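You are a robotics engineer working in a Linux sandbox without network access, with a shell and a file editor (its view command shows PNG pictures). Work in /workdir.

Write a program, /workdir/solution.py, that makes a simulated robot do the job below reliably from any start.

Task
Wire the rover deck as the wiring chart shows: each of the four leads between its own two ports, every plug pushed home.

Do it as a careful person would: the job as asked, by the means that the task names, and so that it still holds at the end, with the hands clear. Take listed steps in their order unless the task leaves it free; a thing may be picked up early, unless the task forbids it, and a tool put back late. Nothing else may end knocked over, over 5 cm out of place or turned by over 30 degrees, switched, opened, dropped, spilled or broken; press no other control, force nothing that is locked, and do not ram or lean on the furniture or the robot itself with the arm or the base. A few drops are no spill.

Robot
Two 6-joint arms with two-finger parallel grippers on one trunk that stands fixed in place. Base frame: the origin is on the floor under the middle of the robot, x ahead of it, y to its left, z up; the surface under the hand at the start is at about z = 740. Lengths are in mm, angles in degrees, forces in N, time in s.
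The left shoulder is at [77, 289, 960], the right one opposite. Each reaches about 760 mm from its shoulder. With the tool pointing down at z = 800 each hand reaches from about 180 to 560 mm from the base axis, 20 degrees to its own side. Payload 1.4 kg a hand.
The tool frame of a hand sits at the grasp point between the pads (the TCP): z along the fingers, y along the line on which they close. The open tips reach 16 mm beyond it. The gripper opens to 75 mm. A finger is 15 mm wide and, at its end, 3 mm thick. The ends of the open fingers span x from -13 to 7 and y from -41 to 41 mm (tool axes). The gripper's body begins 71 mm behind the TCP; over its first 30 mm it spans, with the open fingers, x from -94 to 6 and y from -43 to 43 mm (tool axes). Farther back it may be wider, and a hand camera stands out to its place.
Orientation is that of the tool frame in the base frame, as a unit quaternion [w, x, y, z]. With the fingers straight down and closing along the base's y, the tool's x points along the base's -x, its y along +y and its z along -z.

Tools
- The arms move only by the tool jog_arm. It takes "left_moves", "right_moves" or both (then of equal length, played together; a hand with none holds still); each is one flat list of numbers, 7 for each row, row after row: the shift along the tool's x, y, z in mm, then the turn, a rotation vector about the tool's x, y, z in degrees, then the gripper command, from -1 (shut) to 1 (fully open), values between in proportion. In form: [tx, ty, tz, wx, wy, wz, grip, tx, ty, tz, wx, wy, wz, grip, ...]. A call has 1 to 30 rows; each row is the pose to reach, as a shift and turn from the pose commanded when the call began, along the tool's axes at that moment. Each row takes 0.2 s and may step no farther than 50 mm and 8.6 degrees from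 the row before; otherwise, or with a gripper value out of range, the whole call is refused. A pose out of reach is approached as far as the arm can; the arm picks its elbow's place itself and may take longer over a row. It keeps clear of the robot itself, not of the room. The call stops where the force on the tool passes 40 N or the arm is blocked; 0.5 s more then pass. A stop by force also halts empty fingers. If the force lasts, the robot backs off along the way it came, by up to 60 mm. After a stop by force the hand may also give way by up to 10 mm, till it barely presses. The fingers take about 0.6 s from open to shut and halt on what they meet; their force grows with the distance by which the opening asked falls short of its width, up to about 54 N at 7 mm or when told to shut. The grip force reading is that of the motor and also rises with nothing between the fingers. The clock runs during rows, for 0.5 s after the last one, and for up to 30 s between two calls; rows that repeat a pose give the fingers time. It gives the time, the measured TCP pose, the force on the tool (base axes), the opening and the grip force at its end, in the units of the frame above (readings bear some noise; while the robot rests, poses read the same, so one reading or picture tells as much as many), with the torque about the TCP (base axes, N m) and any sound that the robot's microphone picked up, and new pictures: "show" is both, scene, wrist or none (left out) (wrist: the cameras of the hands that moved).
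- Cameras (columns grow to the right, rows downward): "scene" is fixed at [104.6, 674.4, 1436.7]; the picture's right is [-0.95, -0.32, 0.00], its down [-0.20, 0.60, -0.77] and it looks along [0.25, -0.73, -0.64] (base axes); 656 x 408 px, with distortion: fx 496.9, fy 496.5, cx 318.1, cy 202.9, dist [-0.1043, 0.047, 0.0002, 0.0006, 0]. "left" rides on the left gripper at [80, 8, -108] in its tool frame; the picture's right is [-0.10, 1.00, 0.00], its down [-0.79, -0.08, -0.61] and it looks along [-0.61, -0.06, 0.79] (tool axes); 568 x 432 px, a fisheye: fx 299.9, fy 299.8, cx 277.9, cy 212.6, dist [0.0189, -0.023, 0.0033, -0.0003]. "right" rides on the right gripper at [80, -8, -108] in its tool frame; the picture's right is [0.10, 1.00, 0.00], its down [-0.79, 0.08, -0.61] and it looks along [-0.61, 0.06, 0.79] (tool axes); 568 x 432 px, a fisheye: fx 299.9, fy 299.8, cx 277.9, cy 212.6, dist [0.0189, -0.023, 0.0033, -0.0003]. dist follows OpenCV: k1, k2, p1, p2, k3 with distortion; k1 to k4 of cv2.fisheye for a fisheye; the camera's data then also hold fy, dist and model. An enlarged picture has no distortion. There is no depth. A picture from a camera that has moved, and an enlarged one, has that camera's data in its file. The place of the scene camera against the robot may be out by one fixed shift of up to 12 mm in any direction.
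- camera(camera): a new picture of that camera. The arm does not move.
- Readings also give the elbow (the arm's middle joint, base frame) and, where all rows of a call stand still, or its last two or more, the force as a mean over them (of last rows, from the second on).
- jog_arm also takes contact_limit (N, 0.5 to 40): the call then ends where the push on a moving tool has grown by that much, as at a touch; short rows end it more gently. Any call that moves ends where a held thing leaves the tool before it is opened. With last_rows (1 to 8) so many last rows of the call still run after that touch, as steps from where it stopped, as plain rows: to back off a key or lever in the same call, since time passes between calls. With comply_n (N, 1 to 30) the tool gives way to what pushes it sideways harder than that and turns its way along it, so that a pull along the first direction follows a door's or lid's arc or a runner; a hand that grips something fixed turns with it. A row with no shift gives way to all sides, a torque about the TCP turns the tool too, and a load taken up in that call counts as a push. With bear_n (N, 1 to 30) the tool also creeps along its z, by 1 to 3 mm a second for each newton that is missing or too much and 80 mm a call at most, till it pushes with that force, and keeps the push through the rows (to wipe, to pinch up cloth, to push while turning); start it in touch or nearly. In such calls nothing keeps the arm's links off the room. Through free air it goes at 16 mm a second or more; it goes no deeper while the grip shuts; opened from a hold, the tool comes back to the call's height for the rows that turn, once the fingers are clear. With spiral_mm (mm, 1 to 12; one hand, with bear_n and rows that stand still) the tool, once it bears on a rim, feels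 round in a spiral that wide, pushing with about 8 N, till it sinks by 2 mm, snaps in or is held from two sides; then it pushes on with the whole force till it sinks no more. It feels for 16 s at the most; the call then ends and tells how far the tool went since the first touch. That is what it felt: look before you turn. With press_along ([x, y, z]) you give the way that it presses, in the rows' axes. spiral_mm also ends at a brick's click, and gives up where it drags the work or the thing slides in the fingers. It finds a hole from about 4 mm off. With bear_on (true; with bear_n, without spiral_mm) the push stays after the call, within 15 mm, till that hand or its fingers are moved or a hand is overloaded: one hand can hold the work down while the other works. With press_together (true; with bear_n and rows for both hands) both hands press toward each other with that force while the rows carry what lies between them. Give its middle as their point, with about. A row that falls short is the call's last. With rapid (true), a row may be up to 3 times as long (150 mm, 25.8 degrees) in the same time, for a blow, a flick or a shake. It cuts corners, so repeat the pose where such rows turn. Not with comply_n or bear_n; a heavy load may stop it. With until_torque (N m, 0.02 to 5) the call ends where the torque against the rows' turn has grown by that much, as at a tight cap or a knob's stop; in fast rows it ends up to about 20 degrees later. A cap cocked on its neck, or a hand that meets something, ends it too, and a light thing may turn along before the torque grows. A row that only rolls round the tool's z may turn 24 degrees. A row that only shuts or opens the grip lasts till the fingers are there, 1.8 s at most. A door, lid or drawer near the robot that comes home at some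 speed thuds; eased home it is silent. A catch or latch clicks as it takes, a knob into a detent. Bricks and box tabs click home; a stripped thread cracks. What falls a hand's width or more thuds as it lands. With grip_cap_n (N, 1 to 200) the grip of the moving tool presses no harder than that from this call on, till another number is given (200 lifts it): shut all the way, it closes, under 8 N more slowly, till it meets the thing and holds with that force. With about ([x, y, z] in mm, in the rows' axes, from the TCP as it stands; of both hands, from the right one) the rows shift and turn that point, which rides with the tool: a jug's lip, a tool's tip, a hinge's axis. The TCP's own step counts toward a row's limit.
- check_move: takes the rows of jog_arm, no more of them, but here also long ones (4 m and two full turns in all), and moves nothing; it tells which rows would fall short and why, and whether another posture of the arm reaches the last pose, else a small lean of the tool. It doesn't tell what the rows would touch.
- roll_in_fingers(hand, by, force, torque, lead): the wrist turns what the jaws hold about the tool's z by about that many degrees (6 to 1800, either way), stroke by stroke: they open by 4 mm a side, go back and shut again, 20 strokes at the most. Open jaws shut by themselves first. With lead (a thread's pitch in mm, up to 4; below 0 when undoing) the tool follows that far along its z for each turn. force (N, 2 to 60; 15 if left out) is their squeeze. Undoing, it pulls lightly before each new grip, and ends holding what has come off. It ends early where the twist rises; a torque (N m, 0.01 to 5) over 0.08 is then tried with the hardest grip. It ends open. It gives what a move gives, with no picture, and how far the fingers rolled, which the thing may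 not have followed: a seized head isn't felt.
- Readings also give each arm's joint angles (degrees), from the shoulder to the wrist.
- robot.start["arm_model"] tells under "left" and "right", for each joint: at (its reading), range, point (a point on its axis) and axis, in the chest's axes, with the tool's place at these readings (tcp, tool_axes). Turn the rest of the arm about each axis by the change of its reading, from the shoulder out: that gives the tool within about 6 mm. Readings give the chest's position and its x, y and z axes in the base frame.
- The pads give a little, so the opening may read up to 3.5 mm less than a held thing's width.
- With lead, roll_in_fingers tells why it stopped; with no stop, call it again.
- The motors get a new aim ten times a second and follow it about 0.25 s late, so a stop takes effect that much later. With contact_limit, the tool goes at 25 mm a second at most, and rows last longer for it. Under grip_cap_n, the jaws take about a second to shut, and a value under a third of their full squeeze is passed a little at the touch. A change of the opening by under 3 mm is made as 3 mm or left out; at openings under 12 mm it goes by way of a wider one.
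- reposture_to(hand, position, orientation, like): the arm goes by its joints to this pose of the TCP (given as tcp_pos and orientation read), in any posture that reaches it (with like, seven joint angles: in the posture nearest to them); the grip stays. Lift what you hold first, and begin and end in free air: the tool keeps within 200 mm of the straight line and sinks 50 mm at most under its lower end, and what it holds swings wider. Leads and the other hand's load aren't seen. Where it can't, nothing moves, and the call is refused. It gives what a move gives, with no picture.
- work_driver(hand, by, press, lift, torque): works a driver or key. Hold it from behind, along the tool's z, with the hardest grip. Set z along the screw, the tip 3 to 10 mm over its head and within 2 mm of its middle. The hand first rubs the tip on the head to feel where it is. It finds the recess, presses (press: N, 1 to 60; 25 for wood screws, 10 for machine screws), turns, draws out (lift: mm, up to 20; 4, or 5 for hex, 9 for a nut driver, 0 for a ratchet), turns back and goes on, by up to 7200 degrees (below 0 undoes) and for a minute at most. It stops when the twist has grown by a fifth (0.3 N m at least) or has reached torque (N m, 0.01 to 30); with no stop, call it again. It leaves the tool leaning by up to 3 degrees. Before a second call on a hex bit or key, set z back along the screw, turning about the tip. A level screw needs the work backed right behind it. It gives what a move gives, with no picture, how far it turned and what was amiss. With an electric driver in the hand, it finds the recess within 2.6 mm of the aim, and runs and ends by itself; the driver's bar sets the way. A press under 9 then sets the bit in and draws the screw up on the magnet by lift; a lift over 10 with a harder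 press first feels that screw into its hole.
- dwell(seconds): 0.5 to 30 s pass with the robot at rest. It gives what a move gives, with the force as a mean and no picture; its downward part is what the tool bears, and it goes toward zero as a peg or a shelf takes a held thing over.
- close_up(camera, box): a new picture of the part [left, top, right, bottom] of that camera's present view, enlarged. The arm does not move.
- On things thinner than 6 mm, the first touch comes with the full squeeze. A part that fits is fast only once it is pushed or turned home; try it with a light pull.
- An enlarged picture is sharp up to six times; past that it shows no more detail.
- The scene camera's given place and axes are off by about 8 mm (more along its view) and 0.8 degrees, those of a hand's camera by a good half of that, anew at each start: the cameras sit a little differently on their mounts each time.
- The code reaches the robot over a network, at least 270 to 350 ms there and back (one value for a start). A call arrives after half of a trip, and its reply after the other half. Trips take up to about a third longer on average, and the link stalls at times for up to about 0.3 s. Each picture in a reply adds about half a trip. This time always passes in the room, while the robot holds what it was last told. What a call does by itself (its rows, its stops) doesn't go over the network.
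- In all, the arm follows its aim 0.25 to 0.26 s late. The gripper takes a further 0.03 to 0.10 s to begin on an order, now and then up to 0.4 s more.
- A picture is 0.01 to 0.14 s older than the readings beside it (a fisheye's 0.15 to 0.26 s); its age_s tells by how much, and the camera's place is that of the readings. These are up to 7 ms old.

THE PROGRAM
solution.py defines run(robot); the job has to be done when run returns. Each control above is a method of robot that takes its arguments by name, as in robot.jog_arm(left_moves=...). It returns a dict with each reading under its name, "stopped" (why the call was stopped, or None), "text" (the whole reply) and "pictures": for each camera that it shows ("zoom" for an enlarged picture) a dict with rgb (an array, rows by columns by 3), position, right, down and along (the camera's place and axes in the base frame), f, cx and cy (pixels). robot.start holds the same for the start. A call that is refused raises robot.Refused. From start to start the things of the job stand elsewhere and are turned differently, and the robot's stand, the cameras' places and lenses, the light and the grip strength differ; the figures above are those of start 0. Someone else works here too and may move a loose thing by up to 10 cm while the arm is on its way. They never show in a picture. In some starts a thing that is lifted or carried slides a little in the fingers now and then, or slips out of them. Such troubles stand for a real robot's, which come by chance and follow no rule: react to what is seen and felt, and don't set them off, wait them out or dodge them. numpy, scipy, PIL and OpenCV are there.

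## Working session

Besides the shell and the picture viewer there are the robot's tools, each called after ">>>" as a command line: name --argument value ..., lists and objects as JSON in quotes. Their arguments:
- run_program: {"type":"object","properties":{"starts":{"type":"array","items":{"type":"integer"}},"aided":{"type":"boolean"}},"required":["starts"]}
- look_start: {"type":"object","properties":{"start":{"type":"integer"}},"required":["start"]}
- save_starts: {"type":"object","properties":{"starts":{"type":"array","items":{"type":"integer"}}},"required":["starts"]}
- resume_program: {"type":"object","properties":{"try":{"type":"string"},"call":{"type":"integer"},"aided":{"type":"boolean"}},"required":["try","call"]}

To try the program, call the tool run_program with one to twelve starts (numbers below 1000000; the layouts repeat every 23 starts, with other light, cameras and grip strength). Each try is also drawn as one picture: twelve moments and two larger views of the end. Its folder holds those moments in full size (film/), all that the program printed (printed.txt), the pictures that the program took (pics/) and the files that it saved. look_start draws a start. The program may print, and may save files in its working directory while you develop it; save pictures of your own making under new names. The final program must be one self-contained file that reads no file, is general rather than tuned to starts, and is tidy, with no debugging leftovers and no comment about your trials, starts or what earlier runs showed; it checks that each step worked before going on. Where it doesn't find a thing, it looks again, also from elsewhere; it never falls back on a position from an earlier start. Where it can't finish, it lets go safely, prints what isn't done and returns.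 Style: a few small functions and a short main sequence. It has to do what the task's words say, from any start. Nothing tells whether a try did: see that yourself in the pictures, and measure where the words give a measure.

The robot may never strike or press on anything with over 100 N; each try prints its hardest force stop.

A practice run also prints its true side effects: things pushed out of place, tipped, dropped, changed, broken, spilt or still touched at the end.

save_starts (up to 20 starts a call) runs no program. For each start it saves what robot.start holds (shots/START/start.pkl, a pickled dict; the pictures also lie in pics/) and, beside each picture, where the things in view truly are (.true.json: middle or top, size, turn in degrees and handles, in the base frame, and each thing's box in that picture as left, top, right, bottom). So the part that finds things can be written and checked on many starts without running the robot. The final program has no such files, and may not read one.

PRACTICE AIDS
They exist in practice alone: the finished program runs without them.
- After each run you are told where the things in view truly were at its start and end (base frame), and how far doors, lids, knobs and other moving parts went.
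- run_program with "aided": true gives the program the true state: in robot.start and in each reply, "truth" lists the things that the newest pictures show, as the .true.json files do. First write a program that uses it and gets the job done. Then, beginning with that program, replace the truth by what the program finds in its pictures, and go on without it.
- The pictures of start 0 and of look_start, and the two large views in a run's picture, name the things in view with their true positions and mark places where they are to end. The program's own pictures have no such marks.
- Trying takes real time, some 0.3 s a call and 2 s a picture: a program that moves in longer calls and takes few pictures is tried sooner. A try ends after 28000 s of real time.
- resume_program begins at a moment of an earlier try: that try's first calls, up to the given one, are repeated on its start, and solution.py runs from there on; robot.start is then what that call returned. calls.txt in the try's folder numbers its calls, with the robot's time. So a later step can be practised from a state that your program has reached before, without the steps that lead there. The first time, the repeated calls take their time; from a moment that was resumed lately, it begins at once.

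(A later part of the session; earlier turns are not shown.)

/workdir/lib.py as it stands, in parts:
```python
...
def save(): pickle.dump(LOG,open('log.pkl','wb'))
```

View /workdir/v/final_check.png

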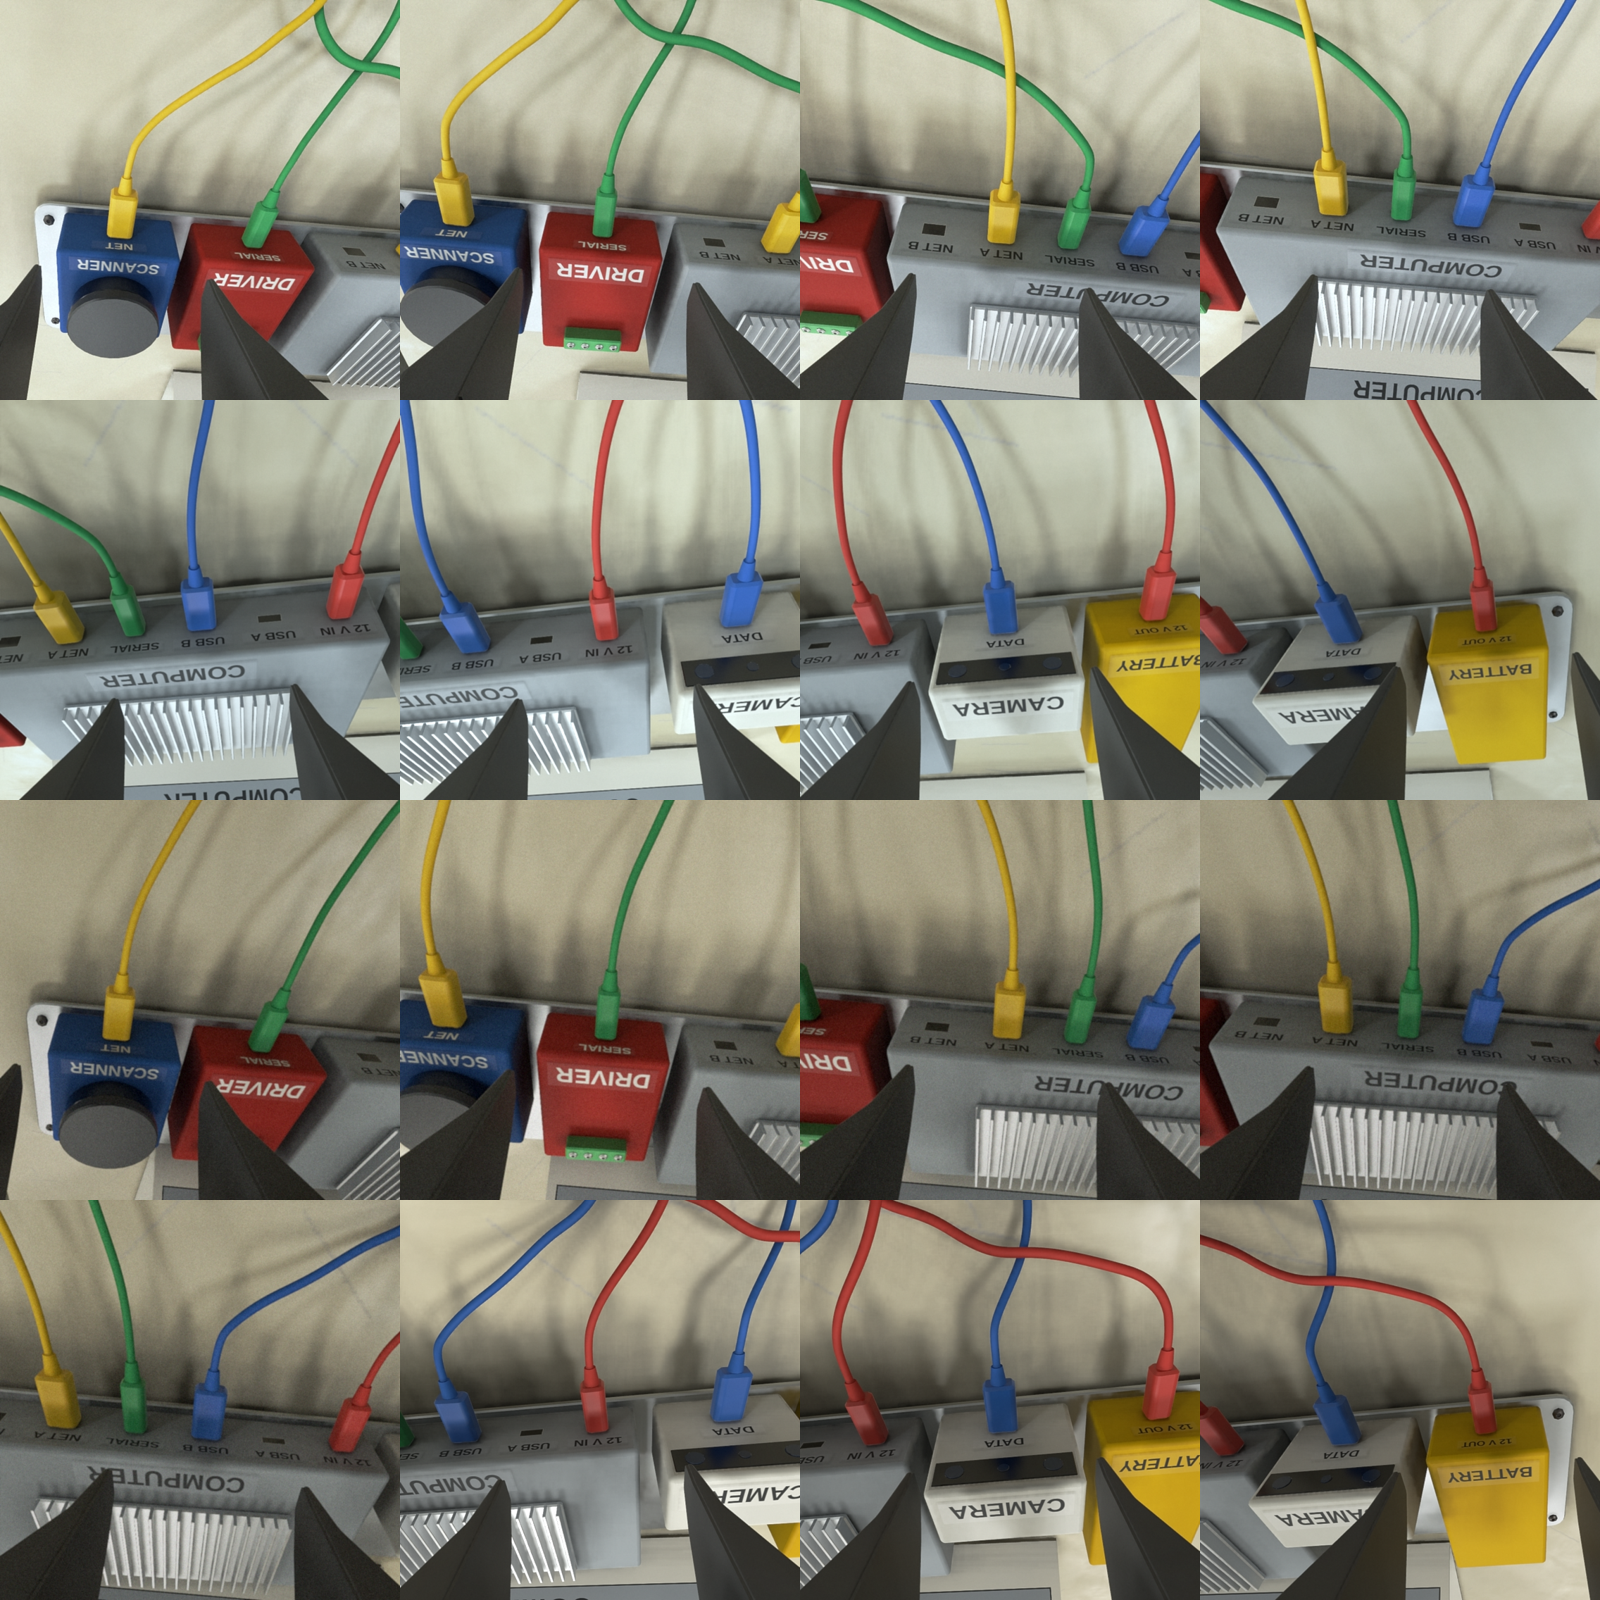

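>>> run_program --starts '[230,232,234,236,238,240,242,244,246,248,250]' --aided false

```text
start 230: the program ran to its end; ended at 668 s after 323 calls; force stops 0; side effects: none; picture: runs/043_start230/film.png
truly, at the start (base frame, mm): red deck lead middle [283.0, 155.0, 743.0]; red plug middle [250.0, 48.0, 746.0], turned 175.0 degrees; red plug middle [296.0, 44.0, 746.0], turned 175.0 degrees; blue deck lead middle [380.0, 186.0, 743.0]; blue plug middle [393.0, 76.0, 746.0], turned -161.0 degrees; blue plug middle [436.0, 90.0, 746.0], turned -161.0 degrees; green deck lead middle [422.0, -109.0, 743.0]; green plug middle [403.0, 4.0, 746.0], turned -2.0 degrees; green plug middle [449.0, 2.0, 746.0], turned -2.0 degrees; yellow deck lead middle [237.0, -233.0, 742.0]; yellow plug middle [270.0, -115.0, 747.0], turned -26.0 degrees; yellow plug middle [311.0, -135.0, 747.0], turned -26.0 degrees
truly, at the end (base frame, mm): red deck lead middle [365.0, 180.0, 759.0]; red plug middle [466.0, 100.0, 776.0], turned -90.0 degrees; red plug middle [466.0, 262.0, 776.0], turned -90.0 degrees; blue deck lead middle [364.0, 97.0, 758.0]; blue plug middle [466.0, 20.0, 776.0], turned -90.0 degrees; blue plug middle [466.0, 175.0, 776.0], turned -90.0 degrees; green deck lead middle [363.0, -96.0, 758.0]; green plug middle [468.0, -20.0, 776.0], turned -90.0 degrees; green plug middle [468.0, -172.0, 776.0], turned -90.0 degrees; yellow deck lead middle [358.0, -160.0, 758.0]; yellow plug middle [468.0, -60.0, 776.0], turned -90.0 degrees; yellow plug middle [468.0, -260.0, 776.0], turned -90.0 degrees; gps receiver middle [410.0, 520.0, 748.0], turned -90.0 degrees; teal mailer right inner wall middle [374.0, 617.0, 741.0], turned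 to 0.0 degrees (shut 90.0, open 0.0); teal mailer right wall top middle [374.0, 649.0, 741.0], turned to 0.0 degrees (shut 90.0, open 0.0); teal mailer right front ear middle [291.0, 691.0, 741.0], turned to -0.0 degrees (shut 90.0, open 0.0)
truly, parts that move: teal mailer right inner wall turns from 90 (shut) to 0 (open) degrees: 0 at the start, 0 to 0 on the way, 0 at the end; teal mailer right wall top turns from 90 (shut) to 0 (open) degrees: 0 at the start, 0 to 0 on the way, 0 at the end; teal mailer right front ear turns from 90 (shut) to 0 (open) degrees: -0 at the start, -0 to -0 on the way, -0 at the end; teal mailer right outer wall turns from 90 (shut) to 0 (open) degrees: -0 at the start, -0 to -0 on the way, -0 at the end

start 232: the program ran to its end; ended at 67 s after 34 calls; force stops 0; side effects: none; picture: runs/043_start232/film.png
truly, at the start (base frame, mm): red deck lead middle [265.0, 289.0, 743.0]; red plug middle [258.0, 177.0, 746.0], turned -172.0 degrees; red plug middle [303.0, 184.0, 746.0], turned -172.0 degrees; blue deck lead middle [459.0, 196.0, 743.0]; blue plug middle [382.0, 115.0, 746.0], turned 149.0 degrees; blue plug middle [421.0, 91.0, 746.0], turned 149.0 degrees; green deck lead middle [426.0, -199.0, 743.0]; green plug middle [369.0, -101.0, 746.0], turned 19.0 degrees; green plug middle [412.0, -86.0, 746.0], turned 19.0 degrees; yellow deck lead middle [281.0, -131.0, 743.0]; yellow plug middle [279.0, -8.0, 747.0], turned -10.0 degrees; yellow plug middle [324.0, -16.0, 747.0], turned -10.0 degrees
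truly, at the end (base frame, mm): red deck lead middle [265.0, 289.0, 743.0]; red plug middle [258.0, 177.0, 746.0], turned -172.0 degrees; red plug middle [303.0, 184.0, 746.0], turned -172.0 degrees; blue deck lead middle [459.0, 196.0, 743.0]; blue plug middle [382.0, 115.0, 746.0], turned 149.0 degrees; blue plug middle [421.0, 91.0, 746.0], turned 149.0 degrees; green deck lead middle [426.0, -199.0, 743.0]; green plug middle [369.0, -101.0, 746.0], turned 19.0 degrees; green plug middle [412.0, -86.0, 746.0], turned 19.0 degrees; yellow deck lead middle [281.0, -131.0, 743.0]; yellow plug middle [279.0, -8.0, 747.0], turned -10.0 degrees; yellow plug middle [324.0, -16.0, 747.0], turned -10.0 degrees; gps receiver middle [410.0, 570.0, 748.0], turned -90.0 degrees; teal mailer right inner wall middle [373.0, 667.0, 741.0], turned to 0.0 degrees (shut 90.0, open 0.0); teal mailer right front ear middle [291.0, 741.0, 741.0], turned to -0.0 degrees (shut 90.0, open 0.0)
truly, parts that move: teal mailer right inner wall turns from 90 (shut) to 0 (open) degrees: 0 at the start, 0 to 0 on the way, 0 at the end; teal mailer right wall top turns from 90 (shut) to 0 (open) degrees: 0 at the start, 0 to 0 on the way, 0 at the end; teal mailer right front ear turns from 90 (shut) to 0 (open) degrees: -0 at the start, -0 to -0 on the way, -0 at the end
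Giving up: the right camera doesn't show the fingertips
Not done: no red plug is home in BATTERY: 12 V OUT.
Not done: no red plug is home in COMPUTER: 12 V IN.
Not done: no blue plug is home in CAMERA: DATA.
Not done: no blue plug is home in COMPUTER: USB B.
Not done: no green plug is home in COMPUTER: SERIAL.
Not done: no green plug is home in DRIVER: SERIAL.
Not done: no yellow plug is home in COMPUTER: NET A.
Not done: no yellow plug is home in SCANNER: NET.

start 234: the program ran to its end; ended at 1646 s after 752 calls; force stops 0; side effects: none; picture: runs/043_start234/film.png
truly, at the start (base frame, mm): red deck lead middle [322.0, 87.0, 743.0]; red plug middle [282.0, -17.0, 746.0], turned 171.0 degrees; red plug middle [327.0, -24.0, 746.0], turned 171.0 degrees; blue deck lead middle [369.0, 180.0, 743.0]; blue plug middle [385.0, 69.0, 746.0], turned -162.0 degrees; blue plug middle [428.0, 85.0, 746.0], turned -160.0 degrees; green deck lead middle [456.0, -276.0, 743.0]; green plug middle [382.0, -189.0, 746.0], turned 28.0 degrees; green plug middle [423.0, -167.0, 746.0], turned 28.0 degrees; yellow deck lead middle [316.0, -301.0, 743.0]; yellow plug middle [259.0, -192.0, 747.0], turned 17.0 degrees; yellow plug middle [303.0, -179.0, 747.0], turned 17.0 degrees
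truly, at the end (base frame, mm): red deck lead middle [365.0, 130.0, 759.0]; red plug middle [466.0, 50.0, 776.0], turned -89.0 degrees; red plug middle [466.0, 212.0, 776.0], turned -89.0 degrees; blue deck lead middle [364.0, 49.0, 758.0]; blue plug middle [466.0, -30.0, 776.0], turned -90.0 degrees; blue plug middle [466.0, 125.0, 776.0], turned -90.0 degrees; green deck lead middle [377.0, -146.0, 759.0]; green plug middle [468.0, -222.0, 776.0], turned -91.0 degrees; green plug middle [468.0, -70.0, 776.0], turned -90.0 degrees; yellow deck lead middle [358.0, -210.0, 758.0]; yellow plug middle [468.0, -110.0, 776.0], turned -90.0 degrees; yellow plug middle [468.0, -310.0, 776.0], turned -91.0 degrees; gps receiver middle [410.0, 470.0, 748.0], turned -90.0 degrees; teal mailer right inner wall middle [374.0, 567.0, 741.0], turned to 0.0 degrees (shut 90.0, open 0.0); teal mailer right wall top middle [374.0, 599.0, 741.0], turned to 0.0 degrees (shut 90.0, open 0.0); teal mailer right front ear middle [291.0, 641.0, 741.0], turned to -0.0 degrees (shut 90.0, open 0.0)
truly, parts that move: teal mailer right inner wall turns from 90 (shut) to 0 (open) degrees: 0 at the start, 0 to 0 on the way, 0 at the end; teal mailer right wall top turns from 90 (shut) to 0 (open) degrees: 0 at the start, 0 to 0 on the way, 0 at the end; teal mailer right front ear turns from 90 (shut) to 0 (open) degrees: -0 at the start, -0 to -0 on the way, -0 at the end; teal mailer right outer wall turns from 90 (shut) to 0 (open) degrees: -0 at the start, -0 to -0 on the way, -0 at the end
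Trying again: the green plug sits badly in the fingers
Trying again: the green plug does not enter COMPUTER: SERIAL
Trying again: the green plug does not enter DRIVER: SERIAL
Trying again: the green plug does not enter COMPUTER: SERIAL
Trying again: the green plug does not enter DRIVER: SERIAL

start 236: the program ran to its end; ended at 744 s after 329 calls; force stops 0; side effects: none; picture: runs/043_start236/film.png
truly, at the start (base frame, mm): red deck lead middle [325.0, 300.0, 743.0]; red plug middle [281.0, 198.0, 746.0], turned 169.0 degrees; red plug middle [326.0, 188.0, 746.0], turned 169.0 degrees; blue deck lead middle [469.0, 258.0, 743.0]; blue plug middle [393.0, 176.0, 746.0], turned 149.0 degrees; blue plug middle [433.0, 152.0, 746.0], turned 149.0 degrees; green deck lead middle [472.0, -22.0, 743.0]; green plug middle [395.0, 62.0, 746.0], turned 31.0 degrees; green plug middle [434.0, 85.0, 746.0], turned 31.0 degrees; yellow deck lead middle [312.0, -60.0, 743.0]; yellow plug middle [280.0, 59.0, 747.0], turned 4.0 degrees; yellow plug middle [326.0, 62.0, 747.0], turned 4.0 degrees; wiring chart middle [704.0, 101.0, 873.0], turned -91.0 degrees
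truly, at the end (base frame, mm): red deck lead middle [365.0, 281.0, 759.0]; red plug middle [466.0, 200.0, 776.0], turned -90.0 degrees; red plug middle [466.0, 362.0, 776.0], turned -90.0 degrees; blue deck lead middle [438.0, 226.0, 753.0]; blue plug middle [466.0, 120.0, 776.0], turned -90.0 degrees; blue plug middle [466.0, 275.0, 776.0], turned -90.0 degrees; green deck lead middle [439.0, -21.0, 753.0]; green plug middle [468.0, 80.0, 776.0], turned -90.0 degrees; green plug middle [468.0, -72.0, 776.0], turned -90.0 degrees; yellow deck lead middle [358.0, -61.0, 757.0]; yellow plug middle [468.0, 40.0, 776.0], turned -90.0 degrees; yellow plug middle [468.0, -160.0, 776.0], turned -90.0 degrees; gps receiver middle [410.0, 620.0, 748.0], turned -90.0 degrees; teal mailer right inner wall middle [373.0, 717.0, 741.0], turned to 0.0 degrees (shut 90.0, open 0.0)
truly, parts that move: teal mailer right inner wall turns from 90 (shut) to 0 (open) degrees: 0 at the start, 0 to 0 on the way, 0 at the end; teal mailer right wall top turns from 90 (shut) to 0 (open) degrees: 0 at the start, 0 to 0 on the way, 0 at the end

start 238: the program ran to its end; ended at 710 s after 320 calls; force stops 0; side effects: none; picture: runs/043_start238/film.png
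truly, at the start (base frame, mm): red deck lead middle [273.0, 211.0, 743.0]; red plug middle [278.0, 99.0, 746.0], turned -166.0 degrees; red plug middle [322.0, 111.0, 746.0], turned -166.0 degrees; blue deck lead middle [437.0, 126.0, 743.0]; blue plug middle [367.0, 40.0, 746.0], turned 153.0 degrees; blue plug middle [408.0, 19.0, 746.0], turned 153.0 degrees; green deck lead middle [438.0, -325.0, 743.0]; green plug middle [391.0, -221.0, 746.0], turned 13.0 degrees; green plug middle [436.0, -211.0, 746.0], turned 13.0 degrees; yellow deck lead middle [348.0, -153.0, 743.0]; yellow plug middle [293.0, -51.0, 747.0], turned 30.0 degrees; yellow plug middle [333.0, -28.0, 747.0], turned 30.0 degrees
truly, at the end (base frame, mm): red deck lead middle [364.0, 130.0, 760.0]; red plug middle [466.0, 50.0, 776.0], turned -89.0 degrees; red plug middle [466.0, 212.0, 776.0], turned -89.0 degrees; blue deck lead middle [364.0, 48.0, 758.0]; blue plug middle [466.0, -30.0, 776.0], turned -90.0 degrees; blue plug middle [466.0, 125.0, 776.0], turned -90.0 degrees; green deck lead middle [365.0, -149.0, 757.0]; green plug middle [468.0, -70.0, 776.0], turned -91.0 degrees; green plug middle [468.0, -222.0, 776.0], turned -90.0 degrees; yellow deck lead middle [359.0, -202.0, 758.0]; yellow plug middle [468.0, -110.0, 776.0], turned -90.0 degrees; yellow plug middle [468.0, -310.0, 776.0], turned -91.0 degrees; gps receiver middle [410.0, 470.0, 748.0], turned -90.0 degrees; teal mailer right inner wall middle [373.0, 567.0, 741.0], turned to 0.0 degrees (shut 90.0, open 0.0); teal mailer right wall top middle [373.0, 599.0, 741.0], turned to 0.0 degrees (shut 90.0, open 0.0); teal mailer right front ear middle [291.0, 641.0, 741.0], turned to -0.0 degrees (shut 90.0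, open 0.0)
truly, parts that move: teal mailer right inner wall turns from 90 (shut) to 0 (open) degrees: 0 at the start, 0 to 0 on the way, 0 at the end; teal mailer right wall top turns from 90 (shut) to 0 (open) degrees: 0 at the start, 0 to 0 on the way, 0 at the end; teal mailer right front ear turns from 90 (shut) to 0 (open) degrees: -0 at the start, -0 to -0 on the way, -0 at the end; teal mailer right outer wall turns from 90 (shut) to 0 (open) degrees: -0 at the start, -0 to -0 on the way, -0 at the end

start 240: the program ran to its end; ended at 768 s after 352 calls; force stops 1, the hardest at 40 N; side effects: none; picture: runs/043_start240/film.png
truly, at the start (base frame, mm): red deck lead middle [359.0, 195.0, 743.0]; red plug middle [306.0, 97.0, 746.0], turned 163.0 degrees; red plug middle [350.0, 84.0, 746.0], turned 163.0 degrees; blue deck lead middle [440.0, 148.0, 743.0]; blue plug middle [438.0, 37.0, 746.0], turned -169.0 degrees; blue plug middle [483.0, 46.0, 746.0], turned -169.0 degrees; green deck lead middle [440.0, -289.0, 743.0]; green plug middle [455.0, -174.0, 746.0], turned -18.0 degrees; green plug middle [498.0, -192.0, 746.0], turned -22.0 degrees; yellow deck lead middle [400.0, -189.0, 743.0]; yellow plug middle [414.0, -68.0, 747.0], turned -15.0 degrees; yellow plug middle [458.0, -81.0, 747.0], turned -18.0 degrees
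truly, at the end (base frame, mm): red deck lead middle [415.0, 130.0, 759.0]; red plug middle [516.0, 50.0, 776.0], turned -89.0 degrees; red plug middle [516.0, 212.0, 776.0], turned -89.0 degrees; blue deck lead middle [414.0, 46.0, 758.0]; blue plug middle [516.0, -30.0, 776.0], turned -90.0 degrees; blue plug middle [516.0, 124.0, 776.0], turned -88.0 degrees; green deck lead middle [418.0, -159.0, 758.0]; green plug middle [518.0, -70.0, 776.0], turned -90.0 degrees; green plug middle [518.0, -222.0, 776.0], turned -90.0 degrees; yellow deck lead middle [408.0, -202.0, 758.0]; yellow plug middle [518.0, -110.0, 776.0], turned -90.0 degrees; yellow plug middle [518.0, -310.0, 776.0], turned -91.0 degrees; gps receiver middle [460.0, 470.0, 748.0], turned -90.0 degrees; teal mailer right inner wall middle [424.0, 567.0, 741.0], turned to 0.0 degrees (shut 90.0, open 0.0); teal mailer right wall top middle [424.0, 599.0, 741.0], turned to 0.0 degrees (shut 90.0, open 0.0); teal mailer right front ear middle [341.0, 641.0, 741.0], turned to -0.0 degrees (shut 90.0, open 0.0)
truly, parts that move: teal mailer right inner wall turns from 90 (shut) to 0 (open) degrees: 0 at the start, 0 to 0 on the way, 0 at the end; teal mailer right wall top turns from 90 (shut) to 0 (open) degrees: 0 at the start, 0 to 0 on the way, 0 at the end; teal mailer right front ear turns from 90 (shut) to 0 (open) degrees: -0 at the start, -0 to -0 on the way, -0 at the end; teal mailer right outer wall turns from 90 (shut) to 0 (open) degrees: -0 at the start, -0 to -0 on the way, -0 at the end
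Trying again: the right arm halted: stopped in row 1 (right hand): the force on the tool passed its limit at 40 N (the readings are from after the stop); the commanded pose is now the measured one

start 242: the program ran to its end; ended at 739 s after 359 calls; force stops 0; side effects: none; picture: runs/043_start242/film.png
truly, at the start (base frame, mm): red deck lead middle [252.0, 186.0, 743.0]; red plug middle [282.0, 79.0, 746.0], turned -153.0 degrees; red plug middle [323.0, 99.0, 746.0], turned -153.0 degrees; blue deck lead middle [421.0, 227.0, 743.0]; blue plug middle [413.0, 116.0, 746.0], turned -172.0 degrees; blue plug middle [459.0, 123.0, 746.0], turned -172.0 degrees; green deck lead middle [399.0, -298.0, 743.0]; green plug middle [403.0, -184.0, 746.0], turned -14.0 degrees; green plug middle [447.0, -194.0, 746.0], turned -14.0 degrees; yellow deck lead middle [315.0, -236.0, 743.0]; yellow plug middle [275.0, -119.0, 747.0], turned 8.0 degrees; yellow plug middle [321.0, -113.0, 747.0], turned 8.0 degrees
truly, at the end (base frame, mm): red deck lead middle [365.0, 131.0, 759.0]; red plug middle [466.0, 50.0, 776.0], turned -89.0 degrees; red plug middle [466.0, 212.0, 776.0], turned -90.0 degrees; blue deck lead middle [364.0, 50.0, 758.0]; blue plug middle [466.0, -30.0, 776.0], turned -90.0 degrees; blue plug middle [466.0, 125.0, 776.0], turned -89.0 degrees; green deck lead middle [364.0, -149.0, 758.0]; green plug middle [468.0, -70.0, 776.0], turned -90.0 degrees; green plug middle [468.0, -222.0, 776.0], turned -90.0 degrees; yellow deck lead middle [358.0, -209.0, 758.0]; yellow plug middle [468.0, -110.0, 776.0], turned -90.0 degrees; yellow plug middle [468.0, -310.0, 776.0], turned -92.0 degrees; gps receiver middle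 [410.0, 470.0, 748.0], turned -90.0 degrees; teal mailer right inner wall middle [374.0, 567.0, 741.0], turned to 0.0 degrees (shut 90.0, open 0.0); teal mailer right wall top middle [374.0, 599.0, 741.0], turned to 0.0 degrees (shut 90.0, open 0.0); teal mailer right front ear middle [291.0, 641.0, 741.0], turned to -0.0 degrees (shut 90.0, open 0.0)
truly, parts that move: teal mailer right inner wall turns from 90 (shut) to 0 (open) degrees: 0 at the start, 0 to 0 on the way, 0 at the end; teal mailer right wall top turns from 90 (shut) to 0 (open) degrees: 0 at the start, 0 to 0 on the way, 0 at the end; teal mailer right front ear turns from 90 (shut) to 0 (open) degrees: -0 at the start, -0 to -0 on the way, -0 at the end; teal mailer right outer wall turns from 90 (shut) to 0 (open) degrees: -0 at the start, -0 to -0 on the way, -0 at the end
Trying again: the fingers did not close on the blue plug alone

start 244: the program ran to its end; ended at 754 s after 345 calls; force stops 0; side effects: none; picture: runs/043_start244/film.png
truly, at the start (base frame, mm): red deck lead middle [362.0, 31.0, 743.0]; red plug middle [373.0, -80.0, 746.0], turned -163.0 degrees; red plug middle [417.0, -66.0, 746.0], turned -163.0 degrees; blue deck lead middle [430.0, 130.0, 743.0]; blue plug middle [413.0, 19.0, 746.0], turned -177.0 degrees; blue plug middle [459.0, 22.0, 746.0], turned -177.0 degrees; green deck lead middle [440.0, -276.0, 743.0]; green plug middle [449.0, -162.0, 746.0], turned -16.0 degrees; green plug middle [493.0, -175.0, 746.0], turned -16.0 degrees; yellow deck lead middle [336.0, -328.0, 743.0]; yellow plug middle [310.0, -208.0, 747.0], turned 1.0 degrees; yellow plug middle [356.0, -206.0, 747.0], turned 1.0 degrees
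truly, at the end (base frame, mm): red deck lead middle [415.0, 74.0, 759.0]; red plug middle [516.0, 0.0, 776.0], turned -90.0 degrees; red plug middle [516.0, 162.0, 776.0], turned -90.0 degrees; blue deck lead middle [428.0, 23.0, 760.0]; blue plug middle [516.0, -80.0, 776.0], turned -90.0 degrees; blue plug middle [516.0, 75.0, 776.0], turned -90.0 degrees; green deck lead middle [413.0, -196.0, 759.0]; green plug middle [518.0, -120.0, 776.0], turned -90.0 degrees; green plug middle [518.0, -272.0, 776.0], turned -90.0 degrees; yellow deck lead middle [408.0, -260.0, 758.0]; yellow plug middle [518.0, -160.0, 776.0], turned -90.0 degrees; yellow plug middle [518.0, -360.0, 776.0], turned -91.0 degrees; gps receiver middle [460.0, 420.0, 748.0], turned -90.0 degrees; teal mailer right inner wall middle [424.0, 517.0, 741.0], turned to 0.0 degrees (shut 90.0, open 0.0); teal mailer right wall top middle [424.0, 549.0, 741.0], turned to 0.0 degrees (shut 90.0, open 0.0); teal mailer right front ear middle [341.0, 591.0, 741.0], turned to -0.0 degrees (shut 90.0, open 0.0)
truly, parts that move: teal mailer right inner wall turns from 90 (shut) to 0 (open) degrees: 0 at the start, 0 to 0 on the way, 0 at the end; teal mailer right wall top turns from 90 (shut) to 0 (open) degrees: 0 at the start, 0 to 0 on the way, 0 at the end; teal mailer right front ear turns from 90 (shut) to 0 (open) degrees: -0 at the start, -0 to -0 on the way, -0 at the end; teal mailer right outer wall turns from 90 (shut) to 0 (open) degrees: -0 at the start, -0 to -0 on the way, -0 at the end; teal mailer right back ear turns from 90 (shut) to 0 (open) degrees: 0 at the start, 0 to 0 on the way, 0 at the end

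start 246: the program ran to its end; ended at 678 s after 325 calls; force stops 1, the hardest at 40 N; side effects: none; picture: runs/043_start246/film.png
truly, at the start (base frame, mm): red deck lead middle [272.0, 155.0, 743.0]; red plug middle [244.0, 47.0, 746.0], turned 177.0 degrees; red plug middle [290.0, 45.0, 746.0], turned 177.0 degrees; blue deck lead middle [359.0, 251.0, 743.0]; blue plug middle [382.0, 142.0, 746.0], turned -156.0 degrees; blue plug middle [424.0, 161.0, 746.0], turned -156.0 degrees; green deck lead middle [453.0, -113.0, 743.0]; green plug middle [398.0, -13.0, 746.0], turned 17.0 degrees; green plug middle [442.0, 1.0, 746.0], turned 17.0 degrees; yellow deck lead middle [279.0, -201.0, 743.0]; yellow plug middle [266.0, -79.0, 747.0], turned -5.0 degrees; yellow plug middle [312.0, -82.0, 747.0], turned -5.0 degrees
truly, at the end (base frame, mm): red deck lead middle [365.0, 181.0, 759.0]; red plug middle [466.0, 100.0, 776.0], turned -90.0 degrees; red plug middle [466.0, 262.0, 776.0], turned -90.0 degrees; blue deck lead middle [364.0, 99.0, 758.0]; blue plug middle [466.0, 20.0, 776.0], turned -90.0 degrees; blue plug middle [466.0, 175.0, 776.0], turned -89.0 degrees; green deck lead middle [364.0, -95.0, 759.0]; green plug middle [468.0, -20.0, 776.0], turned -90.0 degrees; green plug middle [469.0, -172.0, 776.0], turned -90.0 degrees; yellow deck lead middle [358.0, -160.0, 758.0]; yellow plug middle [468.0, -60.0, 776.0], turned -90.0 degrees; yellow plug middle [468.0, -260.0, 776.0], turned -90.0 degrees; gps receiver middle [410.0, 520.0, 748.0], turned -90.0 degrees; teal mailer right inner wall middle [373.0, 617.0, 741.0], turned to 0.0 degrees (shut 90.0, open 0.0); teal mailer right wall top middle [373.0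, 649.0, 741.0], turned to 0.0 degrees (shut 90.0, open 0.0); teal mailer right front ear middle [291.0, 691.0, 741.0], turned to -0.0 degrees (shut 90.0, open 0.0)
truly, parts that move: teal mailer right inner wall turns from 90 (shut) to 0 (open) degrees: 0 at the start, 0 to 0 on the way, 0 at the end; teal mailer right wall top turns from 90 (shut) to 0 (open) degrees: 0 at the start, 0 to 0 on the way, 0 at the end; teal mailer right front ear turns from 90 (shut) to 0 (open) degrees: -0 at the start, -0 to -0 on the way, -0 at the end; teal mailer right outer wall turns from 90 (shut) to 0 (open) degrees: -0 at the start, -0 to -0 on the way, -0 at the end

start 248: the program ran to its end; ended at 799 s after 360 calls; force stops 0; side effects: none; picture: runs/043_start248/film.png
truly, at the start (base frame, mm): red deck lead middle [312.0, 280.0, 743.0]; red plug middle [319.0, 169.0, 746.0], turned -165.0 degrees; red plug middle [363.0, 181.0, 746.0], turned -165.0 degrees; blue deck lead middle [493.0, 203.0, 743.0]; blue plug middle [417.0, 121.0, 746.0], turned 149.0 degrees; blue plug middle [457.0, 97.0, 746.0], turned 149.0 degrees; green deck lead middle [530.0, -104.0, 743.0]; green plug middle [458.0, -16.0, 746.0], turned 28.0 degrees; green plug middle [499.0, 5.0, 746.0], turned 28.0 degrees; yellow deck lead middle [267.0, -114.0, 740.0]; yellow plug middle [311.0, 1.0, 747.0], turned -32.0 degrees; yellow plug middle [350.0, -23.0, 747.0], turned -32.0 degrees; gps receiver middle [460.0, 570.0, 748.0], turned -90.0 degrees
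truly, at the end (base frame, mm): red deck lead middle [415.0, 232.0, 759.0]; red plug middle [516.0, 150.0, 776.0], turned -91.0 degrees; red plug middle [516.0, 312.0, 776.0], turned -90.0 degrees; blue deck lead middle [484.0, 175.0, 758.0]; blue plug middle [516.0, 70.0, 776.0], turned -90.0 degrees; blue plug middle [516.0, 225.0, 776.0], turned -89.0 degrees; green deck lead middle [427.0, -45.0, 759.0]; green plug middle [518.0, -122.0, 776.0], turned -90.0 degrees; green plug middle [518.0, 30.0, 776.0], turned -90.0 degrees; yellow deck lead middle [408.0, -110.0, 757.0]; yellow plug middle [518.0, -10.0, 775.0], turned -91.0 degrees; yellow plug middle [518.0, -210.0, 776.0], turned -91.0 degrees; gps receiver middle [460.0, 570.0, 748.0], turned -90.0 degrees; teal mailer right inner wall middle [424.0, 667.0, 741.0], turned to 0.0 degrees (shut 90.0, open 0.0); teal mailer right wall top middle [424.0, 699.0, 741.0], turned to 0.0 degrees (shut 90.0, open 0.0)
truly, parts that move: teal mailer right inner wall turns from 90 (shut) to 0 (open) degrees: 0 at the start, 0 to 0 on the way, 0 at the end; teal mailer right wall top turns from 90 (shut) to 0 (open) degrees: 0 at the start, 0 to 0 on the way, 0 at the end

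start 250: the program ran to its end; ended at 708 s after 337 calls; force stops 0; side effects: none; picture: runs/043_start250/film.png
truly, at the start (base frame, mm): red deck lead middle [276.0, 28.0, 743.0]; red plug middle [283.0, -83.0, 746.0], turned -165.0 degrees; red plug middle [327.0, -71.0, 746.0], turned -165.0 degrees; blue deck lead middle [378.0, 45.0, 743.0]; blue plug middle [373.0, -66.0, 746.0], turned -171.0 degrees; blue plug middle [418.0, -59.0, 746.0], turned -171.0 degrees; green deck lead middle [396.0, -296.0, 743.0]; green plug middle [404.0, -182.0, 746.0], turned -16.0 degrees; green plug middle [448.0, -194.0, 746.0], turned -16.0 degrees; yellow deck lead middle [252.0, -290.0, 743.0]; yellow plug middle [271.0, -169.0, 747.0], turned -20.0 degrees; yellow plug middle [314.0, -184.0, 747.0], turned -20.0 degrees
truly, at the end (base frame, mm): red deck lead middle [365.0, 80.0, 759.0]; red plug middle [466.0, 0.0, 776.0], turned -90.0 degrees; red plug middle [466.0, 162.0, 776.0], turned -90.0 degrees; blue deck lead middle [364.0, -3.0, 758.0]; blue plug middle [466.0, -80.0, 776.0], turned -90.0 degrees; blue plug middle [466.0, 75.0, 776.0], turned -90.0 degrees; green deck lead middle [363.0, -196.0, 758.0]; green plug middle [468.0, -120.0, 776.0], turned -90.0 degrees; green plug middle [468.0, -272.0, 776.0], turned -90.0 degrees; yellow deck lead middle [358.0, -259.0, 758.0]; yellow plug middle [468.0, -160.0, 776.0], turned -90.0 degrees; yellow plug middle [468.0, -360.0, 776.0], turned -92.0 degrees; gps receiver middle [410.0, 420.0, 748.0], turned -90.0 degrees; teal mailer right inner wall middle [374.0, 517.0, 741.0], turned to 0.0 degrees (shut 90.0, open 0.0); teal mailer right wall top middle [374.0, 549.0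, 741.0], turned to 0.0 degrees (shut 90.0, open 0.0); teal mailer right front ear middle [291.0, 591.0, 741.0], turned to -0.0 degrees (shut 90.0, open 0.0)
truly, parts that move: teal mailer right inner wall turns from 90 (shut) to 0 (open) degrees: 0 at the start, 0 to 0 on the way, 0 at the end; teal mailer right wall top turns from 90 (shut) to 0 (open) degrees: 0 at the start, 0 to 0 on the way, 0 at the end; teal mailer right front ear turns from 90 (shut) to 0 (open) degrees: -0 at the start, -0 to -0 on the way, -0 at the end; teal mailer right outer wall turns from 90 (shut) to 0 (open) degrees: -0 at the start, -0 to -0 on the way, -0 at the end
```

```bash
cd /workdir && cat runs/043_start232/calls.txt | tail -20; ls runs/043_start232/pics | grep png; python3 - <<'E'
from PIL import Image
import glob
fs=sorted(glob.glob('runs/043_start232/pics/*_zoom.png'))
fs=fs[:2]+fs[-6:]
M=Image.new('RGB',(1600,800))
for i,f in enumerate(fs):
    im=Image.open(f).convert('RGB'); print(f, im.size)
    M.paste(im.resize((400,400)),(400*(i%4),400*(i//4)))
M.save('v/f232.png')
E
```

```text
15 27.8 s jog_arm
16 28.1 s close_up
17 34.6 s jog_arm
18 34.9 s close_up
19 40.1 s jog_arm
20 40.5 s close_up
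21 45.9 s jog_arm
22 49.3 s jog_arm
23 49.9 s close_up
24 51.5 s jog_arm
25 51.9 s close_up
26 53.4 s jog_arm
27 53.7 s close_up
28 56.2 s jog_arm
29 56.5 s close_up
30 59.2 s jog_arm
31 59.5 s close_up
32 62.2 s jog_arm
33 62.6 s close_up
34 66.5 s jog_arm
000_left.png
000_right.png
000_scene.png
008_zoom.png
010_zoom.png
012_left.png
015_zoom.png
017_zoom.png
020_zoom.png
023_zoom.png
026_zoom.png
030_zoom.png
033_zoom.png
035_zoom.png
037_zoom.png
040_zoom.png
043_zoom.png
runs/043_start232/pics/008_zoom.png (568, 568)
runs/043_start232/pics/010_zoom.png (568, 568)
runs/043_start232/pics/030_zoom.png (568, 568)
runs/043_start232/pics/033_zoom.png (568, 568)
runs/043_start232/pics/035_zoom.png (568, 568)
runs/043_start232/pics/037_zoom.png (568, 568)
runs/043_start232/pics/040_zoom.png (568, 568)
runs/043_start232/pics/043_zoom.png (568, 568)
```

View /workdir/v/f232.png

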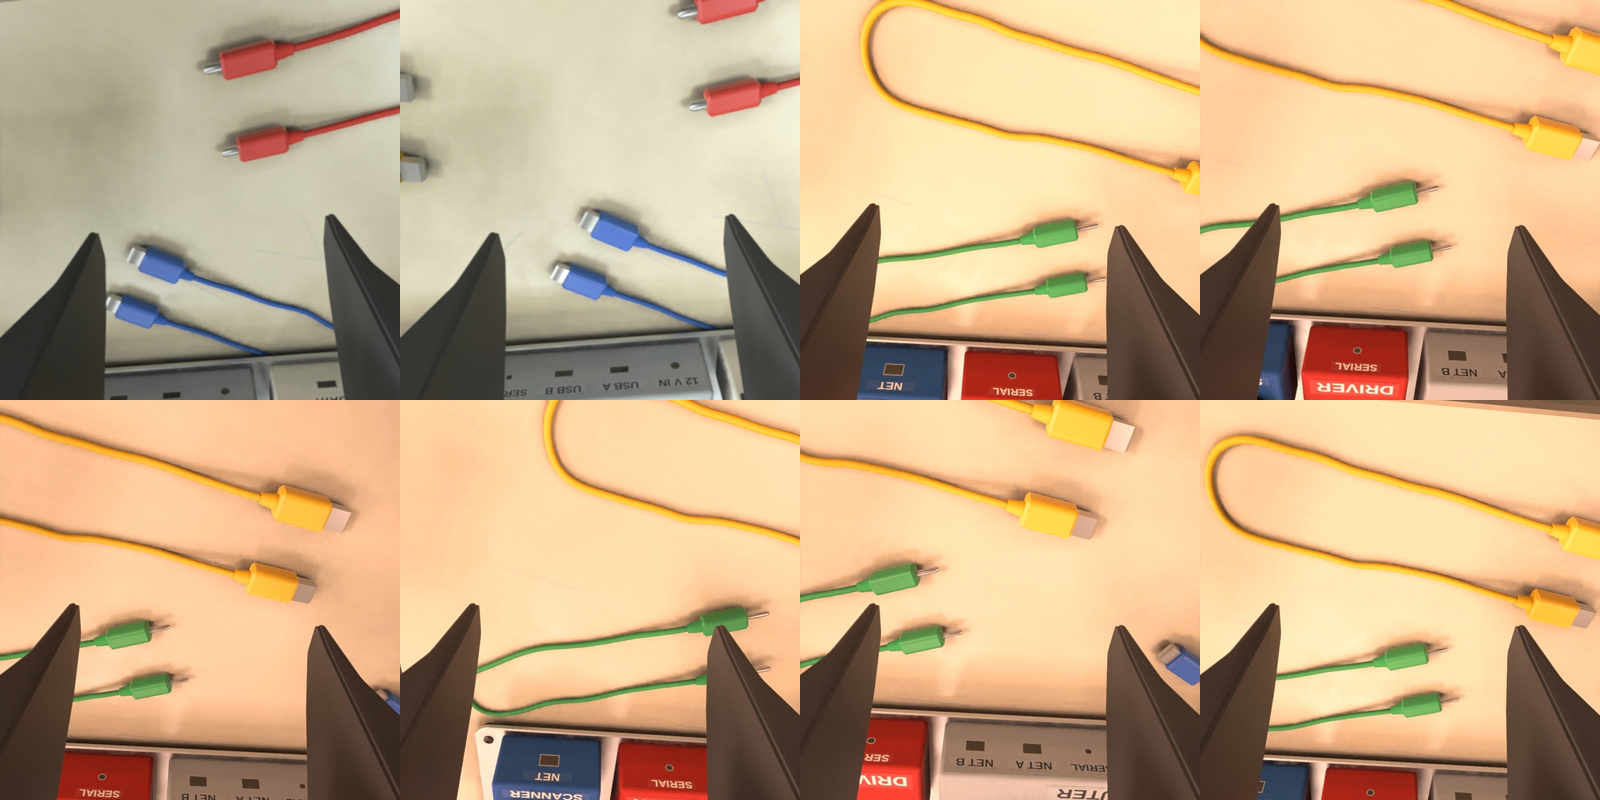

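```bash
cd /workdir && cat > t40.py <<'E'
import glob, json, os, re, numpy as np, cv2
from PIL import Image
seen={}
for d in sorted(glob.glob('runs/*_start*'))+sorted(glob.glob('shots/*')):
    m=re.search(r'(\d+)$',d); s=int(m.group(1))
    for side in ('left','right'):
        f=f'{d}/pics/000_{side}.png'
        if os.path.exists(f): seen[s,side]=f
print(len(seen))
rows=[]
for (s,side),f in sorted(seen.items()):
    a=np.asarray(Image.open(f).convert('RGB'),np.float32)
    c=a[100:260,180:380].reshape(-1,3)
    med=np.median(c,0)
    rows.append((s,side,*med,med[0]/med[1],med[2]/med[1]))
R=np.array([r[2:] for r in rows])
print(np.percentile(R,[0,2,10,50,90,98,100],axis=0).round(2))
for r in sorted(rows,key=lambda r:r[5]/r[6])[:8]+sorted(rows,key=lambda r:r[5]/r[6])[-12:]: print(r[:2],np.round(r[2:],2))
E
python3 t40.py; ls shots | tr '\n' ' '
```

```text
188
[[ 77.    81.    74.     0.95   0.77]
 [117.72 114.5  101.28   0.98   0.8 ]
 [163.7  158.   135.7    0.99   0.84]
 [195.   187.   165.     1.04   0.88]
 [225.   216.3  193.     1.08   0.92]
 [247.52 236.52 214.26   1.11   0.95]
 [254.   251.   233.     1.15   0.96]]
(2, 'left') [176.   181.   172.     0.97   0.95]
(19, 'right') [226.   239.   218.     0.95   0.91]
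(32, 'right') [77.   81.   74.    0.95  0.91]
(35, 'right') [172.   174.   165.     0.99   0.95]
(34, 'right') [199.   201.   190.     0.99   0.95]
(36, 'right') [86.   88.   82.    0.98  0.93]
(62, 'right') [225.   224.   214.     1.     0.96]
(13, 'left') [158.   158.   150.     1.     0.95]
(43, 'right') [172.   158.   132.     1.09   0.84]
(212, 'left') [186.   168.   142.     1.11   0.85]
(51, 'right') [225.   205.   170.     1.1    0.83]
(49, 'left') [168.   154.   126.     1.09   0.82]
(52, 'left') [164.   148.   123.     1.11   0.83]
(1, 'right') [206.   195.   154.     1.06   0.79]
(15, 'right') [196.   184.   146.     1.07   0.79]
(244, 'right') [202.   187.   150.     1.08   0.8 ]
(121, 'right') [195.  177.  141.    1.1   0.8]
(33, 'right') [165.   147.   117.     1.12   0.8 ]
(214, 'right') [183.   160.   123.     1.14   0.77]
(232, 'right') [254.   221.   170.     1.15   0.77]
0 1 10 11 12 13 14 15 16 17 18 19 2 20 21 22 3 4 5 6 7 8 9 
```

View /workdir/runs/043_start232/pics/000_right.png

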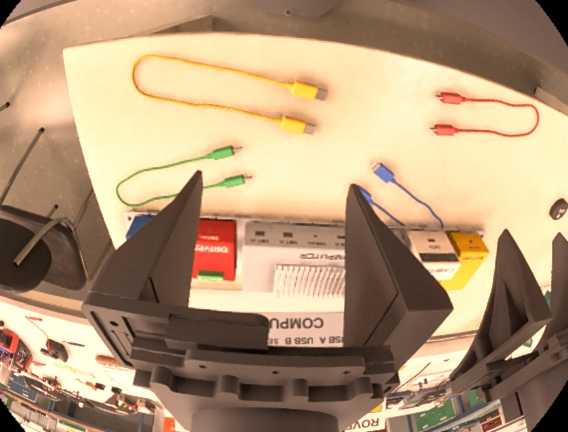

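```bash
cd /workdir && cat >> t40.py <<'E'
print()
G=[]
for (s,side),f in sorted(seen.items()):
    a=np.asarray(Image.open(f).convert('RGB'),np.float32)
    g=np.median(a[-90:-10,200:360].reshape(-1,3),0); g2=a[-90:-10,200:360].mean((0,1))
    G.append((*g2,g2[0]/g2[1],g2[2]/g2[1]))
G=np.array(G)
print(np.percentile(G,[0,2,10,50,90,98,100],axis=0).round(2))
ratio=R[:,3:]/G[:,3:]
print(np.percentile(ratio,[0,2,10,50,90,98,100],axis=0).round(3))
print(R[:,3:].std(0), ratio.std(0), np.corrcoef(R[:,3],G[:,3])[0,1], np.corrcoef(R[:,4],G[:,4])[0,1])
print(np.percentile(R[:,1]/G[:,1],[0,2,10,50,90,98,100]))
for i in np.argsort(G[:,3]/G[:,4])[[0,1,2,-3,-2,-1]]: print(rows[i][:2],R[i].round(2),G[i].round(2))
for i in np.argsort(G[:,1])[[0,1,2,3,-4,-3,-2,-1]]: print(rows[i][:2],R[i].round(2),G[i].round(2))
E
python3 t40.py | tail -34
```

```text
(214, 'right') [183.   160.   123.     1.14   0.77]
(232, 'right') [254.   221.   170.     1.15   0.77]

[[ 41.71  41.96  40.02   0.9    0.83]
 [ 47.34  47.38  42.6    0.93   0.89]
 [ 51.39  52.44  51.47   0.96   0.92]
 [ 62.29  62.51  58.76   1.     0.96]
 [ 80.63  78.65  75.72   1.05   1.  ]
 [ 96.86  97.1   94.19   1.07   1.02]
 [119.96 117.44 110.16   1.31   1.06]]
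[[0.879 0.844]
 [0.991 0.867]
 [1.015 0.887]
 [1.04  0.918]
 [1.065 0.951]
 [1.074 0.97 ]
 [1.106 0.982]]
[0.03547546 0.03403553] [0.02300268 0.02565886] 0.7997372216126698 0.7140224654419417
[0.85267639 1.67399981 2.39184973 2.98439884 3.53771544 3.77100049
 3.88462472]
(19, 'right') [226.   239.   218.     0.95   0.91] [73.53 81.32 82.2   0.9   1.01]
(13, 'left') [158.   158.   150.     1.     0.95] [52.35 54.99 58.22  0.95  1.06]
(88, 'left') [180.   184.   170.     0.98   0.92] [49.64 54.27 55.06  0.91  1.01]
(244, 'right') [202.   187.   150.     1.08   0.8 ] [79.77 75.46 66.    1.06  0.87]
(214, 'right') [183.   160.   123.     1.14   0.77] [74.35 69.81 59.88  1.06  0.86]
(232, 'right') [254.   221.   170.     1.15   0.77] [90.91 69.54 57.85  1.31  0.83]
(220, 'left') [125.   121.   107.     1.03   0.88] [41.71 41.96 40.02  0.99  0.95]
(236, 'right') [181.   169.   145.     1.07   0.86] [44.2  43.5  42.64  1.02  0.98]
(33, 'right') [165.   147.   117.     1.12   0.8 ] [47.47 43.96 41.43  1.08  0.94]
(17, 'left') [159.   156.   135.     1.02   0.87] [46.51 46.46 42.49  1.    0.91]
(90, 'left') [209.   203.   184.     1.03   0.91] [97.6  97.86 93.27  1.    0.95]
(36, 'right') [86.   88.   82.    0.98  0.93] [102.45 103.2  104.96   0.99   1.02]
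(117, 'right') [202.   197.   171.     1.03   0.87] [103.89 103.55  96.82   1.     0.94]
(31, 'left') [219.   205.   172.     1.07   0.84] [119.96 117.44 110.16   1.02   0.94]
```

>>> save_starts --starts '[300,301,302,303,304,305,306,307,308,309,310,311,312,313,314,315,316,317,318,319]'

```text
shots/300: start.pkl, pics/000_scene.true.json, pics/000_right.true.json, pics/000_left.true.json
shots/301: start.pkl, pics/000_scene.true.json, pics/000_right.true.json, pics/000_left.true.json
shots/302: start.pkl, pics/000_scene.true.json, pics/000_right.true.json, pics/000_left.true.json
shots/303: start.pkl, pics/000_scene.true.json, pics/000_right.true.json, pics/000_left.true.json
shots/304: start.pkl, pics/000_scene.true.json, pics/000_right.true.json, pics/000_left.true.json
shots/305: start.pkl, pics/000_scene.true.json, pics/000_right.true.json, pics/000_left.true.json
shots/306: start.pkl, pics/000_scene.true.json, pics/000_right.true.json, pics/000_left.true.json
shots/307: start.pkl, pics/000_scene.true.json, pics/000_right.true.json, pics/000_left.true.json
shots/308: start.pkl, pics/000_scene.true.json, pics/000_right.true.json, pics/000_left.true.json
shots/309: start.pkl, pics/000_scene.true.json, pics/000_right.true.json, pics/000_left.true.json
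shots/310: start.pkl, pics/000_scene.true.json, pics/000_right.true.json, pics/000_left.true.json
shots/311: start.pkl, pics/000_scene.true.json, pics/000_right.true.json, pics/000_left.true.json
shots/312: start.pkl, pics/000_scene.true.json, pics/000_right.true.json, pics/000_left.true.json
shots/313: start.pkl, pics/000_scene.true.json, pics/000_right.true.json, pics/000_left.true.json
shots/314: start.pkl, pics/000_scene.true.json, pics/000_right.true.json, pics/000_left.true.json
shots/315: start.pkl, pics/000_scene.true.json, pics/000_right.true.json, pics/000_left.true.json
shots/316: start.pkl, pics/000_scene.true.json, pics/000_right.true.json, pics/000_left.true.json
shots/317: start.pkl, pics/000_scene.true.json, pics/000_right.true.json, pics/000_left.true.json
shots/318: start.pkl, pics/000_scene.true.json, pics/000_right.true.json, pics/000_left.true.json
shots/319: start.pkl, pics/000_scene.true.json, pics/000_right.true.json, pics/000_left.true.json
```

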